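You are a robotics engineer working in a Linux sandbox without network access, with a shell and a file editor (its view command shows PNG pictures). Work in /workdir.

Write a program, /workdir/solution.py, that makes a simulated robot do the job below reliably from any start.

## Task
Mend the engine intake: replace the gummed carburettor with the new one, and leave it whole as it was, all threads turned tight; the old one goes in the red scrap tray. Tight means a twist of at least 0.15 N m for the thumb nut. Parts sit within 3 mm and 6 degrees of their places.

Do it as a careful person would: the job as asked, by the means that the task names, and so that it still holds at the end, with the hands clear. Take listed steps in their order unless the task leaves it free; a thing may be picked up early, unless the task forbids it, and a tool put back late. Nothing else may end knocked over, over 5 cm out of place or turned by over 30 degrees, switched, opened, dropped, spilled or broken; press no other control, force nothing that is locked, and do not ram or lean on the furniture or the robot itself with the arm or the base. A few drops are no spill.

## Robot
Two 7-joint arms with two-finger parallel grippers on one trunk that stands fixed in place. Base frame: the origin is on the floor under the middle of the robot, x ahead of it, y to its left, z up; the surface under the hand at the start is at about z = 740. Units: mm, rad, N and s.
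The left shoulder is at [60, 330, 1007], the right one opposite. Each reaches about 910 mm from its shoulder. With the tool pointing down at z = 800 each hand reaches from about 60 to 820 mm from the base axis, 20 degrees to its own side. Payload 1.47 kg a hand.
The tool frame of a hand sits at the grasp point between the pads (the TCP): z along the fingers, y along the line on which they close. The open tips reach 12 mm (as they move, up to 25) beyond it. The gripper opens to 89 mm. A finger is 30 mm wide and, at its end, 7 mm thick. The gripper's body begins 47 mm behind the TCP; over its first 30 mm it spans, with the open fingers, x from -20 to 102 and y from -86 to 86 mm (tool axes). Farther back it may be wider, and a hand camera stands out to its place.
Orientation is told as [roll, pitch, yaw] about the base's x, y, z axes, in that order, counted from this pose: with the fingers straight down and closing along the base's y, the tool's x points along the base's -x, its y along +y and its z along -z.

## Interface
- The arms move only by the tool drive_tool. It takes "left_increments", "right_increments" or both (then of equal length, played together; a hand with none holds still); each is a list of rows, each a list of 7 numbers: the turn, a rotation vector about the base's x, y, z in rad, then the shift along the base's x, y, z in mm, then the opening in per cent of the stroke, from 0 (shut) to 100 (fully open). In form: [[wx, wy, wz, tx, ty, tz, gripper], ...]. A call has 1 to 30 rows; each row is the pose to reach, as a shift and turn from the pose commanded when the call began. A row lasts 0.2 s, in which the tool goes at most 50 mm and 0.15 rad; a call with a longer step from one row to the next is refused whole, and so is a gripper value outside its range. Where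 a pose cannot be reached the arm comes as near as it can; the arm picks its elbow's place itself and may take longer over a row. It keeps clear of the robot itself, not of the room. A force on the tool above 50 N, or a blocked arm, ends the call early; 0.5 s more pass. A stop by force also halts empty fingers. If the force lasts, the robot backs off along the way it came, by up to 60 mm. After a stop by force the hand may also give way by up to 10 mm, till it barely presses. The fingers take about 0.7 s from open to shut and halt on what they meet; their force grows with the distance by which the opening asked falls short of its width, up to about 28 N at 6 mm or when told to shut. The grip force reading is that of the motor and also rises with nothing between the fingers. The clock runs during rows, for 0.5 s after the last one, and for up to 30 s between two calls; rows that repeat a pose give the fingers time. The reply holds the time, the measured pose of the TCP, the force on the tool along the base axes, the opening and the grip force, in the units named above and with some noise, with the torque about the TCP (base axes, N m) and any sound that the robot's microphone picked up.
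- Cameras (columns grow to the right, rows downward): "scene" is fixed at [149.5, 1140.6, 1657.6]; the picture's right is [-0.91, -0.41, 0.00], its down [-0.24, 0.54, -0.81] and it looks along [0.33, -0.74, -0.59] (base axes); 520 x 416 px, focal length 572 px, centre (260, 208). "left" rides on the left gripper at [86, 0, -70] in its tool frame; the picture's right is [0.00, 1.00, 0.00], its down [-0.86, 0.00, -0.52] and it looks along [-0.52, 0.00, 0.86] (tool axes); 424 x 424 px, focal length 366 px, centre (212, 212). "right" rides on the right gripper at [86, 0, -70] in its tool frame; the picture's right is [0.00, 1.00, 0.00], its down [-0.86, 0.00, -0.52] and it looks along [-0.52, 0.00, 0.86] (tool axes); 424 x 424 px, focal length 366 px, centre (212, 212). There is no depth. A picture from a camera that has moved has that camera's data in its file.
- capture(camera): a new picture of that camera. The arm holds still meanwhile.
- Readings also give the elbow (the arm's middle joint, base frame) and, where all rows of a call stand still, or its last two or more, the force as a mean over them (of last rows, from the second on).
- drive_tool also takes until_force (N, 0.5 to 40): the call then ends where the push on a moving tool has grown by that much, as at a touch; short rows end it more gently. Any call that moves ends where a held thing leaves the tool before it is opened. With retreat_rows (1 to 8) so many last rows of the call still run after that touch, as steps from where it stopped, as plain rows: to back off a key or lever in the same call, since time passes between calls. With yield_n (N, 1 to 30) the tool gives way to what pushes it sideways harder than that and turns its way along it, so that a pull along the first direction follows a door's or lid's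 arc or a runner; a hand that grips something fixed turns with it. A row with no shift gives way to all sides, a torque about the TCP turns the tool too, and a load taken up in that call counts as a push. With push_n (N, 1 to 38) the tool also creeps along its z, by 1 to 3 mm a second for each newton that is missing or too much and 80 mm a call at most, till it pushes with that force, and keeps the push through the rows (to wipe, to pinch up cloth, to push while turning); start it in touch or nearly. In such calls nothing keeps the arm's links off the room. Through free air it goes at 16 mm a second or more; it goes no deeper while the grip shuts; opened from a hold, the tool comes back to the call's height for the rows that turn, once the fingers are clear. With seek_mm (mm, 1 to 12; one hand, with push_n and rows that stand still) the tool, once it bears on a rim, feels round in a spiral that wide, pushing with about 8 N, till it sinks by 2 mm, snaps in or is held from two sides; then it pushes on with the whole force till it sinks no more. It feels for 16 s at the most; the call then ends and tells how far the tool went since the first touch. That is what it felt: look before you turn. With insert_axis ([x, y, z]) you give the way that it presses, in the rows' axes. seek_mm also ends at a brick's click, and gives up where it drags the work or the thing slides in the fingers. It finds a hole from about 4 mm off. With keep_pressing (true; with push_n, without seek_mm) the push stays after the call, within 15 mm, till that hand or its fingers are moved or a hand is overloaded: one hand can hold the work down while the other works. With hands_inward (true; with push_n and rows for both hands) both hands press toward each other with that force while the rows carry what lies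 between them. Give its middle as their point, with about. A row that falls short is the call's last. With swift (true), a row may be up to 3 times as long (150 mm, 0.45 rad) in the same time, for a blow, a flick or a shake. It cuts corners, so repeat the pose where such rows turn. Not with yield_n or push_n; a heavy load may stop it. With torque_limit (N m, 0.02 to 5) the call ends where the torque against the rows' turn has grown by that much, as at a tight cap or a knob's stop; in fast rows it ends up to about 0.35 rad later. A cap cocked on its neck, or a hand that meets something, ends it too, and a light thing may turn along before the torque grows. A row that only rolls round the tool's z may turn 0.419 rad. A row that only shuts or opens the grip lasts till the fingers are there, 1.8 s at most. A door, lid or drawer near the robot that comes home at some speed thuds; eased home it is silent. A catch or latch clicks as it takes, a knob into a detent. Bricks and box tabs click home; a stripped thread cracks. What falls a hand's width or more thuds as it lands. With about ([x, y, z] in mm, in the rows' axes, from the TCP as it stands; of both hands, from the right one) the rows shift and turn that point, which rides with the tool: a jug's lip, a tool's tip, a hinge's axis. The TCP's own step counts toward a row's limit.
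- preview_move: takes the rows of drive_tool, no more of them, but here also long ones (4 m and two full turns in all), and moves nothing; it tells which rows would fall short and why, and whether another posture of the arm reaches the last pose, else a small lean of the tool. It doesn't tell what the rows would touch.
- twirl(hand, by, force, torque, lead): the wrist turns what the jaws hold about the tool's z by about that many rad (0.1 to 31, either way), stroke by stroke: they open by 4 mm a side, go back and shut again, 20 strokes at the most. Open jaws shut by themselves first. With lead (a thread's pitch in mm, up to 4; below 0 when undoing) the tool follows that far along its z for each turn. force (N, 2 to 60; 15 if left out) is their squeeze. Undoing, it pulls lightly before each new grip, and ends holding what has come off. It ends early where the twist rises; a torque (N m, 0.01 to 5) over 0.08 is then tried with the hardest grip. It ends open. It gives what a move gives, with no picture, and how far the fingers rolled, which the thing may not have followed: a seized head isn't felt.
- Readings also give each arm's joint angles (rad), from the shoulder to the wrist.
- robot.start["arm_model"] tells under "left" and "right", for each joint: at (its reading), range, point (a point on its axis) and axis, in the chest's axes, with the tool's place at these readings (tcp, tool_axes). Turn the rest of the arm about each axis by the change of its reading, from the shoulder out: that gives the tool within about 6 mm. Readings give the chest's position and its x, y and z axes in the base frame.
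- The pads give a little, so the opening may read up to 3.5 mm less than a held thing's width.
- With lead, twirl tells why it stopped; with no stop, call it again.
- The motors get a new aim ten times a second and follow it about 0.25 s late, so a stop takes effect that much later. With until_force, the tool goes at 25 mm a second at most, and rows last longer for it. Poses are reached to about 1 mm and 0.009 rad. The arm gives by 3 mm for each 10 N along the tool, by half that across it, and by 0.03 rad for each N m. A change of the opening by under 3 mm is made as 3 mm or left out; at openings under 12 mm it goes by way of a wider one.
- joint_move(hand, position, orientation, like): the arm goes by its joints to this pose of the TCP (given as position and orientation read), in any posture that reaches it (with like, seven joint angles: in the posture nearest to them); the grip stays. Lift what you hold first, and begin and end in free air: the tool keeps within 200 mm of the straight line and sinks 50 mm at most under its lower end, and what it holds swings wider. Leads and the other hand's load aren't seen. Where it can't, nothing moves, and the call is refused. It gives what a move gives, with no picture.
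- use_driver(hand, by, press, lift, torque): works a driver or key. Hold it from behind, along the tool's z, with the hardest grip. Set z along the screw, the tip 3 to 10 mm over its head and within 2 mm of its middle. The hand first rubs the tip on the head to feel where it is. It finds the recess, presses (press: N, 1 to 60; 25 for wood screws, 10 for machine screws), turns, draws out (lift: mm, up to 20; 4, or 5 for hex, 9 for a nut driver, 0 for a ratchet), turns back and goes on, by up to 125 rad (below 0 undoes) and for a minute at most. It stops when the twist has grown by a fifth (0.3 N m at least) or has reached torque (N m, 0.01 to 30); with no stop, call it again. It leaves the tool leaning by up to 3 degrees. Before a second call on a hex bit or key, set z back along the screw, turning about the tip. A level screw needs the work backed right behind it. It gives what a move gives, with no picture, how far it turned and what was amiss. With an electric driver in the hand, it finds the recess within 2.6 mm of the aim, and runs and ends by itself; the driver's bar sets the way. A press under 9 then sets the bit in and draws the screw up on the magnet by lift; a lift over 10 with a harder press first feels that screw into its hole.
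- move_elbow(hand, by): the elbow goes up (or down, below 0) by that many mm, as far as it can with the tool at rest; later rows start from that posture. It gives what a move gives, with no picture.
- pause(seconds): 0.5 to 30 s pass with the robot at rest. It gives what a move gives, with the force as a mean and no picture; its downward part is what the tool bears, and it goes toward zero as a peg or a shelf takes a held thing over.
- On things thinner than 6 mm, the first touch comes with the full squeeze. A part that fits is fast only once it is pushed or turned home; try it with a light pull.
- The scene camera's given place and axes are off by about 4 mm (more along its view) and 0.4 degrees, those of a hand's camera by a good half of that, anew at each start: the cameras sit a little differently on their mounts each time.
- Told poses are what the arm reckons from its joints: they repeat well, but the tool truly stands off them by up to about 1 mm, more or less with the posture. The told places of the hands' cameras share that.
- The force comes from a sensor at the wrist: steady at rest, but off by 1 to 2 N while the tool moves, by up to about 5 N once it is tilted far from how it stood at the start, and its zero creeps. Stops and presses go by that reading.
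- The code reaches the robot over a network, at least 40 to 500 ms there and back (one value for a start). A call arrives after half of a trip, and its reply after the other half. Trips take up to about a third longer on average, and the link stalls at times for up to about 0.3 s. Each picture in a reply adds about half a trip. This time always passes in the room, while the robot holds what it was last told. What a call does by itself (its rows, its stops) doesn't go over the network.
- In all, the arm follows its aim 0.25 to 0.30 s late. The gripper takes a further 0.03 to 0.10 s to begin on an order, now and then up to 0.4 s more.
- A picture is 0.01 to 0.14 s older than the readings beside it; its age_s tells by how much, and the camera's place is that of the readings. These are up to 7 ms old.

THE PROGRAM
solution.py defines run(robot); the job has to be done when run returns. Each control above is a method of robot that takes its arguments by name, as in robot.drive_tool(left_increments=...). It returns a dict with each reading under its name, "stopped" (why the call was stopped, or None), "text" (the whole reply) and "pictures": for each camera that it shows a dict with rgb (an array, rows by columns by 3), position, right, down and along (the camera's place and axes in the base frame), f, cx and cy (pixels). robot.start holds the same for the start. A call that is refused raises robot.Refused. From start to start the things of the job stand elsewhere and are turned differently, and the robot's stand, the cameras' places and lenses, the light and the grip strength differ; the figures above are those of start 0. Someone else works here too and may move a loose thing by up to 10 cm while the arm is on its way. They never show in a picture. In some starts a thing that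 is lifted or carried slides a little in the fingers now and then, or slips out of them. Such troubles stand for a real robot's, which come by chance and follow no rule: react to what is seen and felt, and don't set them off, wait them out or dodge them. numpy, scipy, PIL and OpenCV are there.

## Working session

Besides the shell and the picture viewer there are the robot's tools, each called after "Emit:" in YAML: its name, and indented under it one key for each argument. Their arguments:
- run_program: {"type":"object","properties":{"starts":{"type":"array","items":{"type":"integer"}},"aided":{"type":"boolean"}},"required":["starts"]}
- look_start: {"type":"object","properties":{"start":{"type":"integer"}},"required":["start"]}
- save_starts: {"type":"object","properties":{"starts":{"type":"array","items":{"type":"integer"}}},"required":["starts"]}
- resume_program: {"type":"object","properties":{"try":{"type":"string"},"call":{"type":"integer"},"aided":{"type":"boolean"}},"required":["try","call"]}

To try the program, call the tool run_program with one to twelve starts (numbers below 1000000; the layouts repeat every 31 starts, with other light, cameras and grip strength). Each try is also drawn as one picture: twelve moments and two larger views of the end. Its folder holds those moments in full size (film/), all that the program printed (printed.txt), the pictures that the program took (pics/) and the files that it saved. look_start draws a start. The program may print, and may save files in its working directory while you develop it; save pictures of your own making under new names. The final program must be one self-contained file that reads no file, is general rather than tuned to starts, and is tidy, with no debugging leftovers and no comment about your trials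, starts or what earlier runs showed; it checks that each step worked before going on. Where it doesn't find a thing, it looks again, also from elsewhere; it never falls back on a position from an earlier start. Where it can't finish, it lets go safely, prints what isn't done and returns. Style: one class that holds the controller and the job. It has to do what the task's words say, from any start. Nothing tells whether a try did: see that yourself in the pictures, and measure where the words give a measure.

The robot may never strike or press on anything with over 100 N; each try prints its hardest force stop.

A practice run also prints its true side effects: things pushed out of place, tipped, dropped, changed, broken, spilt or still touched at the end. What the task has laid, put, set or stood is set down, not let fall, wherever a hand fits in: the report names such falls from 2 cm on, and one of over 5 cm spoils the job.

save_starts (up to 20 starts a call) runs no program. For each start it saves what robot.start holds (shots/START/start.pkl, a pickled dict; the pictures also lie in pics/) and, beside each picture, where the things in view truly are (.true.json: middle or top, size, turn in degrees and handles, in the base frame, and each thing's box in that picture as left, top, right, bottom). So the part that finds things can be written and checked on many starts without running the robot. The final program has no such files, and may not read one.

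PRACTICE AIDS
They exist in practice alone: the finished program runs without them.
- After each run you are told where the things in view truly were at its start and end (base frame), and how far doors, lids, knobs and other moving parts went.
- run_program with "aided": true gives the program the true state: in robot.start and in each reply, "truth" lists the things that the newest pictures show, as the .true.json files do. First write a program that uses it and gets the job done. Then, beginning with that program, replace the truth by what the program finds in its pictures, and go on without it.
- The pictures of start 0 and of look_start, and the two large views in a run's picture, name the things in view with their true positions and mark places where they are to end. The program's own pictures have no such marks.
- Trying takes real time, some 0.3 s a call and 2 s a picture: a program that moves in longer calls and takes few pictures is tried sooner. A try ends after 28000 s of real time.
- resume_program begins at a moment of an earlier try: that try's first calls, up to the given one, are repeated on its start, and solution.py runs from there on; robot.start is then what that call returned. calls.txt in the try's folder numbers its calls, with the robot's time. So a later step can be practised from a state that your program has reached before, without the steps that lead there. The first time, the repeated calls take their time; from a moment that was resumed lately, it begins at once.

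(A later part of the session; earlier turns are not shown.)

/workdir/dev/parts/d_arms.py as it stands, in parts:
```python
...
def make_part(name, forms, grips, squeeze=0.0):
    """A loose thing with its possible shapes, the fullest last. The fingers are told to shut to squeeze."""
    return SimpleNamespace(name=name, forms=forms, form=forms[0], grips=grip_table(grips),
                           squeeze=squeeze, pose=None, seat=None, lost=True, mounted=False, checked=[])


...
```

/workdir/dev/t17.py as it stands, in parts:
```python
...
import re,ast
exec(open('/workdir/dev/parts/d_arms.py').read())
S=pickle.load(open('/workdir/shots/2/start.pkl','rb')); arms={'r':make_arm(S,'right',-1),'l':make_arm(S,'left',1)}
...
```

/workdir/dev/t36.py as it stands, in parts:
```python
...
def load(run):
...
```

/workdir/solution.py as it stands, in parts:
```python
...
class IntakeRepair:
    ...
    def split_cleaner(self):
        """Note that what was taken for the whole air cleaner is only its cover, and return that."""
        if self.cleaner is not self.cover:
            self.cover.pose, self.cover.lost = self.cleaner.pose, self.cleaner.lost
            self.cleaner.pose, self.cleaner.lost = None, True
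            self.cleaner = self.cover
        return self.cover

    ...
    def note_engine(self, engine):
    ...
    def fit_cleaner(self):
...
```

```bash
cd /workdir; for s in 51 63; do grep -h -B2 -A8 "> grasp .* air" runs/036_start$s/log.txt | cut -c1-190; grep -A14 "> hold_over .* 55" runs/036_start$s/log.txt | grep -E "find_held|check_grip" ; done; grep -A40 "> mount air" runs/036_start63/log.txt | tail -22 | cut -c1-190; echo; grep -h -A3 "> grasp .* air" runs/03[34]_*/log.txt | grep -E "drive . 1 .* w 5" | awk '{print $8,$13,$14,$15,$19}' | sort -n | tr '\n' ';'
```

```text
 310.4 #159    ~ cand air cleaner (570.3 79.9 910.0 y90.2 t0.0)0.75/0 (570.3 79.9 910.0 y90.2 t0.0)0.75/0 (570.3 79.9 910.0 y90.2 t0.0)0.75/0 (570.3 79.9 910.0 y90.1 t0.0)0.75/0 0.4s
 310.4 #159   < sight True (570.3 79.9 910.1 y90.2 t0.0) mounted
 310.4 #159   > grasp left air cleaner (570.3 79.9 883.6 y78.9 t180.0)
 312.0 #160    . drive l 1  [570.5, 79.5, 955.8] [0.004, 0.0, 1.576] F [0.3, 0.4, 0.1] T 0.0 w 79.6 q -0.016 -1.115 
 315.6 #161    . drive l 3 {'until_force': 5} [570.1, 79.9, 883.4] [0.005, 0.0, 1.576] F [0.4, 0.0, 0.3] T 0.01 w 79.6 q -0.007 -1.114 
 317.3 #162    . drive l 1  [570.1, 80.0, 883.9] [0.004, 0.0, 1.576] F [0.6, 0.0, 0.3] T 0.0 w 59.2 q -0.009 -1.114 
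 318.5 #163    . pause l 0  [570.1, 80.0, 883.9] [0.004, 0.0, 1.576] F [0.5, 0.3, 0.5] T 0.02 w 59.2 q -0.009 -1.114 
 318.5 #163    > lift left
 321.8 #164     . drive l 3 {'until_force': 12} [569.9, 80.0, 950.0] [0.004, 0.0, 1.576] F [0.5, 0.5, -1.0] T 0.0 w 59.2 q -0.002 -1.112 
 321.8 #164  < take [left,(390.0 0.0 784.1 y135.0 t0.0)]
 321.8 #164  > set_down left (390.0 0.0 784.1 y135.0 t0.0)
--
 449.4 #235      ~ cand air cleaner (390.4 0.4 784.3 y135.2 t0.0)0.81/0 (390.4 0.4 784.3 y135.2 t0.0)0.81/0 (390.4 0.4 784.3 y135.2 t0.0)0.81/0 (390.4 0.4 784.3 y135.2 t0.0)0.81/0 0.4s
 449.4 #235     < sight True (390.4 0.4 784.1 y135.2 t0.0) 
 449.4 #235     > grasp left air cleaner (390.4 0.4 757.6 y0.0 t180.0)
 451.1 #236      . drive l 1  [390.5, 0.4, 830.6] [-0.004, 0.0, 2.358] F [0.3, 0.1, 0.2] T 0.01 w 78.8 q 0.162 0.04 
 454.6 #237      . drive l 3 {'until_force': 5} [390.6, 0.6, 759.5] [-0.004, 0.0, 2.358] F [0.0, 0.0, 0.5] T 0.01 w 78.8 q 0.141 0.077 
 456.4 #238      . drive l 1  [390.5, 0.2, 761.7] [0.002, 0.005, 2.354] F [0.2, -1.3, 2.3] T -0.05 w 59.6 q 0.147 0.066 
 457.6 #239      . pause l 0  [390.9, 0.0, 761.7] [0.002, 0.007, 2.356] F [-1.1, 0.9, 6.8] T -0.01 w 59.6 q 0.147 0.068 
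 457.6 #239      > lift left
 459.3 #240       . drive l 2 {'until_force': 12} [390.5, 0.3, 784.2] [0.002, 0.003, 2.356] F [0.2, -0.5, -1.0] T 0.0 w 59.6 q 0.159 0.056 
 459.3 #240    < take [left,(570.2 80.1 910.1 y89.9 t0.0)]
 459.3 #240   < fetch [left,(570.2 80.1 910.1 y89.9 t0.0)]
 463.9 #241    > check_grip left
 465.0 #243      ~ find_held (571.0 80.0 978.6 y89.7 t0.1) 0.56 0.5s
 465.0 #243    < check_grip grip (-0.3 0.2 -22.8 y-0.2 t0.4) part (571.0 80.0 978.6 y89.7 t0.1)
 337.3 #161    ~ cand air cleaner (670.3 -220.0 909.9 y89.8 t0.0)0.74/0 (670.3 -220.0 909.9 y89.8 t0.0)0.74/0 (670.3 -220.0 909.9 y89.8 t0.0)0.74/0 (670.3 -220.0 909.9 y89.8 t0.0)0.74/0 0.4s
 337.3 #161   < sight True (670.3 -220.0 910.2 y89.8 t0.0) mounted
 337.3 #161   > grasp right air cleaner (670.3 -220.0 883.7 y0.0 t180.0)
 339.4 #162    . drive r 1  [669.7, -220.0, 956.0] [0.002, 0.001, -1.574] F [0.4, -0.3, 0.3] T -0.02 w 78.7 q 0.019 -1.384 
 343.1 #163    . drive r 3 {'until_force': 5} [670.0, -219.9, 883.5] [0.0, 0.001, -1.574] F [0.5, -0.3, 0.0] T -0.01 w 78.7 q 0.024 -1.381 
 345.4 #164    . drive r 1  [670.0, -219.9, 883.8] [0.0, 0.001, -1.574] F [0.6, -0.4, 0.1] T -0.01 w 59.2 q 0.024 -1.381 
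 346.8 #165    . pause r 0  [670.0, -219.9, 883.8] [0.0, 0.001, -1.574] F [0.6, -0.4, 0.2] T -0.01 w 59.2 q 0.024 -1.381 
 346.8 #165    > lift right
 350.4 #166     . drive r 3 {'until_force': 12} [670.0, -220.0, 950.2] [0.002, 0.001, -1.574] F [0.2, -0.1, -1.0] T -0.04 w 59.2 q 0.03 -1.381 
 350.4 #166  < take [right,(590.0 -40.0 784.2 y10.1 t0.0)]
 350.4 #166  > set_down right (590.0 -40.0 784.2 y10.1 t0.0)
--
 610.8 #279      ~ cand air cleaner (590.0 -39.8 784.3 y-170.4 t0.0)0.79/0 (590.0 -39.8 784.3 y9.6 t0.0)0.79/0 (590.0 -39.8 784.3 y9.6 t0.0)0.79/0 (590.0 -39.8 784.3 y9.6 t0.0)0.79/0 0.5s
 610.8 #279     < sight True (590.0 -39.8 784.2 y9.6 t0.0) 
 610.8 #279     > grasp right air cleaner (590.0 -39.8 757.7 y180.0 t180.0)
 612.8 #280      . drive r 1  [590.1, -39.3, 831.1] [-0.001, -0.003, -2.969] F [0.9, -0.7, 0.2] T -0.02 w 78.7 q 0.024 0.337 
 616.6 #281      . drive r 3 {'until_force': 5} [590.1, -39.6, 759.3] [0.0, -0.003, -2.969] F [-0.1, -0.5, 0.3] T -0.01 w 78.7 q 0.024 0.339 
 618.5 #282      . drive r 1  [590.7, -39.6, 761.5] [0.0, 0.002, -2.978] F [1.3, -0.9, 3.1] T 0.01 w 59.2 q 0.021 0.349 
 619.9 #283      . pause r 0  [590.7, -39.6, 761.5] [0.0, 0.002, -2.978] F [1.2, -1.0, 3.0] T 0.02 w 59.2 q 0.021 0.349 
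 619.9 #283      > lift right
 621.7 #284       . drive r 2 {'until_force': 12} [589.9, -39.5, 785.2] [0.0, 0.002, -2.978] F [0.0, -0.9, -1.1] T -0.01 w 59.2 q 0.023 0.349 
 621.7 #284    < take [right,(670.1 -220.2 910.2 y89.9 t0.0)]
 621.7 #284   < fetch [right,(670.1 -220.2 910.2 y89.9 t0.0)]
 628.7 #286    > check_grip right
 630.0 #288      ~ find_held (670.3 -219.4 977.4 y89.8 t0.2) 0.66 0.0s
 630.0 #288    < check_grip grip (0.6 -0.1 -22.5 y179.8 t0.1) part (670.3 -219.4 977.4 y89.8 t0.2)
 621.7 #284       . drive r 2 {'until_force': 12} [589.9, -39.5, 785.2] [0.0, 0.002, -2.978] F [0.0, -0.9, -1.1] T -0.01 w 59.2 q 0.023 0.349 
 621.7 #284    < take [right,(670.1 -220.2 910.2 y89.9 t0.0)]
 621.7 #284   < fetch [right,(670.1 -220.2 910.2 y89.9 t0.0)]
 621.7 #284   > hold_over right (670.1 -220.2 910.2 y89.9 t0.0) 55.50
 621.7 #284    > carry right (670.1 -219.5 955.0 y-90.4 t179.9)
 626.9 #285     . drive r 20  [653.9, -183.0, 952.8] [-0.002, -0.002, -1.857] F [0.1, -0.5, -1.1] T -0.02 w 59.2 q 0.192 -0.984 
 628.7 #286     . drive r 4  [670.5, -219.1, 955.0] [0.0, -0.002, -1.578] F [-0.1, -0.6, -1.1] T -0.02 w 59.2 q 0.22 -1.316 
 628.7 #286    > check_grip right
 630.0 #287     . pause r 0  [670.4, -218.9, 954.9] [0.0, -0.002, -1.579] F [-0.2, -0.8, -1.3] T -0.02 w 59.2 q 0.22 -1.314 
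 630.0 #288     capture right 25
 630.0 #288      ~ find_held (670.3 -219.4 977.4 y89.8 t0.2) 0.66 0.0s
 630.0 #288    < check_grip grip (0.6 -0.1 -22.5 y179.8 t0.1) part (670.3 -219.4 977.4 y89.8 t0.2)
 631.9 #289    . drive r 1 {'until_force': 5} [669.8, -219.5, 943.1] [0.0, -0.002, -1.579] F [-0.5, -0.7, -0.8] T -0.01 w 59.2 q 0.22 -1.312 
 631.9 #289    > settle right (670.2 -219.6 887.7 y-90.5 t179.9)
 635.0 #290   . drive r 11 {'until_force': 4} [670.4, -219.6, 930.9] [0.0, -0.002, -1.579] F [0.0, -0.7, -0.6] T -0.01 w 59.2 q 0.218 -1.312 
 635.0 #290   > feel_down right (670.2 -219.6 887.7 y-90.5 t179.9) 4
 637.4 #291    . drive r 2 {'until_force': 7} [670.2, -219.6, 893.8] [0.0, -0.002, -1.579] F [-0.1, -0.5, -1.0] T -0.03 w 59.2 q 0.215 -1.306 
 640.0 #292    . drive r 14 {'until_force': 4} [670.4, -219.2, 887.7] [0.0, 0.0, -1.579] F [0.0, -1.0, 0.5] T -0.01 w 59.2 q 0.215 -1.306 ["stopped in row 9 (right hand): the force on the to
 640.0 #292   < feel_down -0.05
 640.0 #292   > let_go right
 641.3 #293    . drive r 1  [670.4, -219.2, 887.6] [0.0, 0.0, -1.579] F [-0.1, -0.9, 0.4] T 0.0 w 79.5 q 0.215 -1.306 
 642.8 #294    . drive r 3  [669.4, -219.6, 957.4] [0.0, 0.0, -1.579] F [-0.2, -1.1, -0.2] T -0.02 w 79.5 q 0.223 -1.316 

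-330.1, F [0.3, -0.2, w;-329.8, F [-0.4, 0.2, w;-290.8, F [-0.9, -0.6, w;-259.8, F [-1.1, -0.8, w;-250.6, F [0.8, -0.5, w;-230.1, F [-0.3, -0.7, w;-229.5, F [0.6, 0.5, w;-120.8, F [-0.2, 0.1, w;-120.3, F [-0.2, -0.2, w;-120.2, F [-0.1, 0.0, w;-120.2, F [0.1, -0.1, w;-119.5, F [0.0, 0.4, w;-119.4, F [-0.4, 0.5, w;-100.7, F [-1.7, 0.0, w;-70.2, F [0.6, 0.1, w;-69.5, F [-0.2, -0.2, w;-30.8, F [0.6, 1.4, w;-21.6, F [0.3, -0.2, w;-21.1, F [-0.2, -0.7, w;-19.8, F [-0.5, -0.2, w;1.1, F [0.8, -0.2, w;60.7, F [1.3, -1.8, w;60.8, F [0.5, 0.3, w;61.0, F [-0.6, 0.5, w;79.3, F [-0.2, -0.2, w;80.9, F [-1.2, 0.0, w;100.7, F [-4.2, 1.0, w;129.2, F [-0.5, 0.7, w;209.7, F [-1.3, -0.6, w;270.4, F [0.0, -0.1, w;
```

```bash
cd /workdir && python3 - <<'E'
f='dev/parts/d_arms.py'; s=open(f).read()
a='''"""A loose thing with its possible shapes, the fullest last. The fingers are told to shut to squeeze."""'''
assert a in s
open(f,'w').write(s.replace(a,'''"""A loose thing with its possible shapes, the fullest last. Squeeze is the opening asked to grip it."""'''))
E
cp -r dev/parts dev/parts_final; python3 dev/build.py; echo "long lines:"; awk 'length>110' solution.py; echo "diff to the build last run (hook aside):"; diff <(sed '/^# ---------------- dev hook/,$d' runs/036_start51/solution.py) solution.py; grep -nE "open\(|pickle|imwrite|truth|hook|_log" solution.py
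grep -E "> mount new|< sight .*mounted" runs/036_start51/log.txt | cut -c1-110
mkdir -p /tmp/clean && cp solution.py /tmp/clean/ && cd /tmp/clean && python3 - <<'E'
import pickle,runpy
from types import SimpleNamespace
g=runpy.run_path('solution.py')
start=pickle.load(open('/workdir/shots/0/start.pkl','rb'))
for form in g['STACKS']:
    j=g['IntakeRepair'](SimpleNamespace(start=start)); j.note_engine(g['upright'](600,0,910)); j.split_cleaner(); j.base.form=form
    done=[]; j.mount=lambda p:done.append(p.name); j.search=lambda p:True
    j.fit_cleaner(); print(done)
E
```

```text
1582 lines
long lines:
diff to the build last run (hook aside):
701c701
<     """A loose thing with its possible shapes, the fullest last. The fingers are told to shut to squeeze."""
---
>     """A loose thing with its possible shapes, the fullest last. Squeeze is the opening asked to grip it."""
1582d1581
< 
 310.4 #159   < sight True (570.3 79.9 910.1 y90.2 t0.0) mounted
 355.8 #186    < sight True (570.1 80.5 866.1 y-90.2 t0.0) mounted
 398.9 #209  > mount new carburettor
 441.2 #230   < sight True (570.6 79.8 866.1 y-90.3 t0.0) mounted
 479.1 #252   < sight True (570.5 79.7 910.1 y89.7 t0.0) mounted
['filter base', 'paper element', 'foam ring', 'air cleaner cover']
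['filter base', 'foam ring', 'air cleaner cover']
['filter base', 'air cleaner cover']
```

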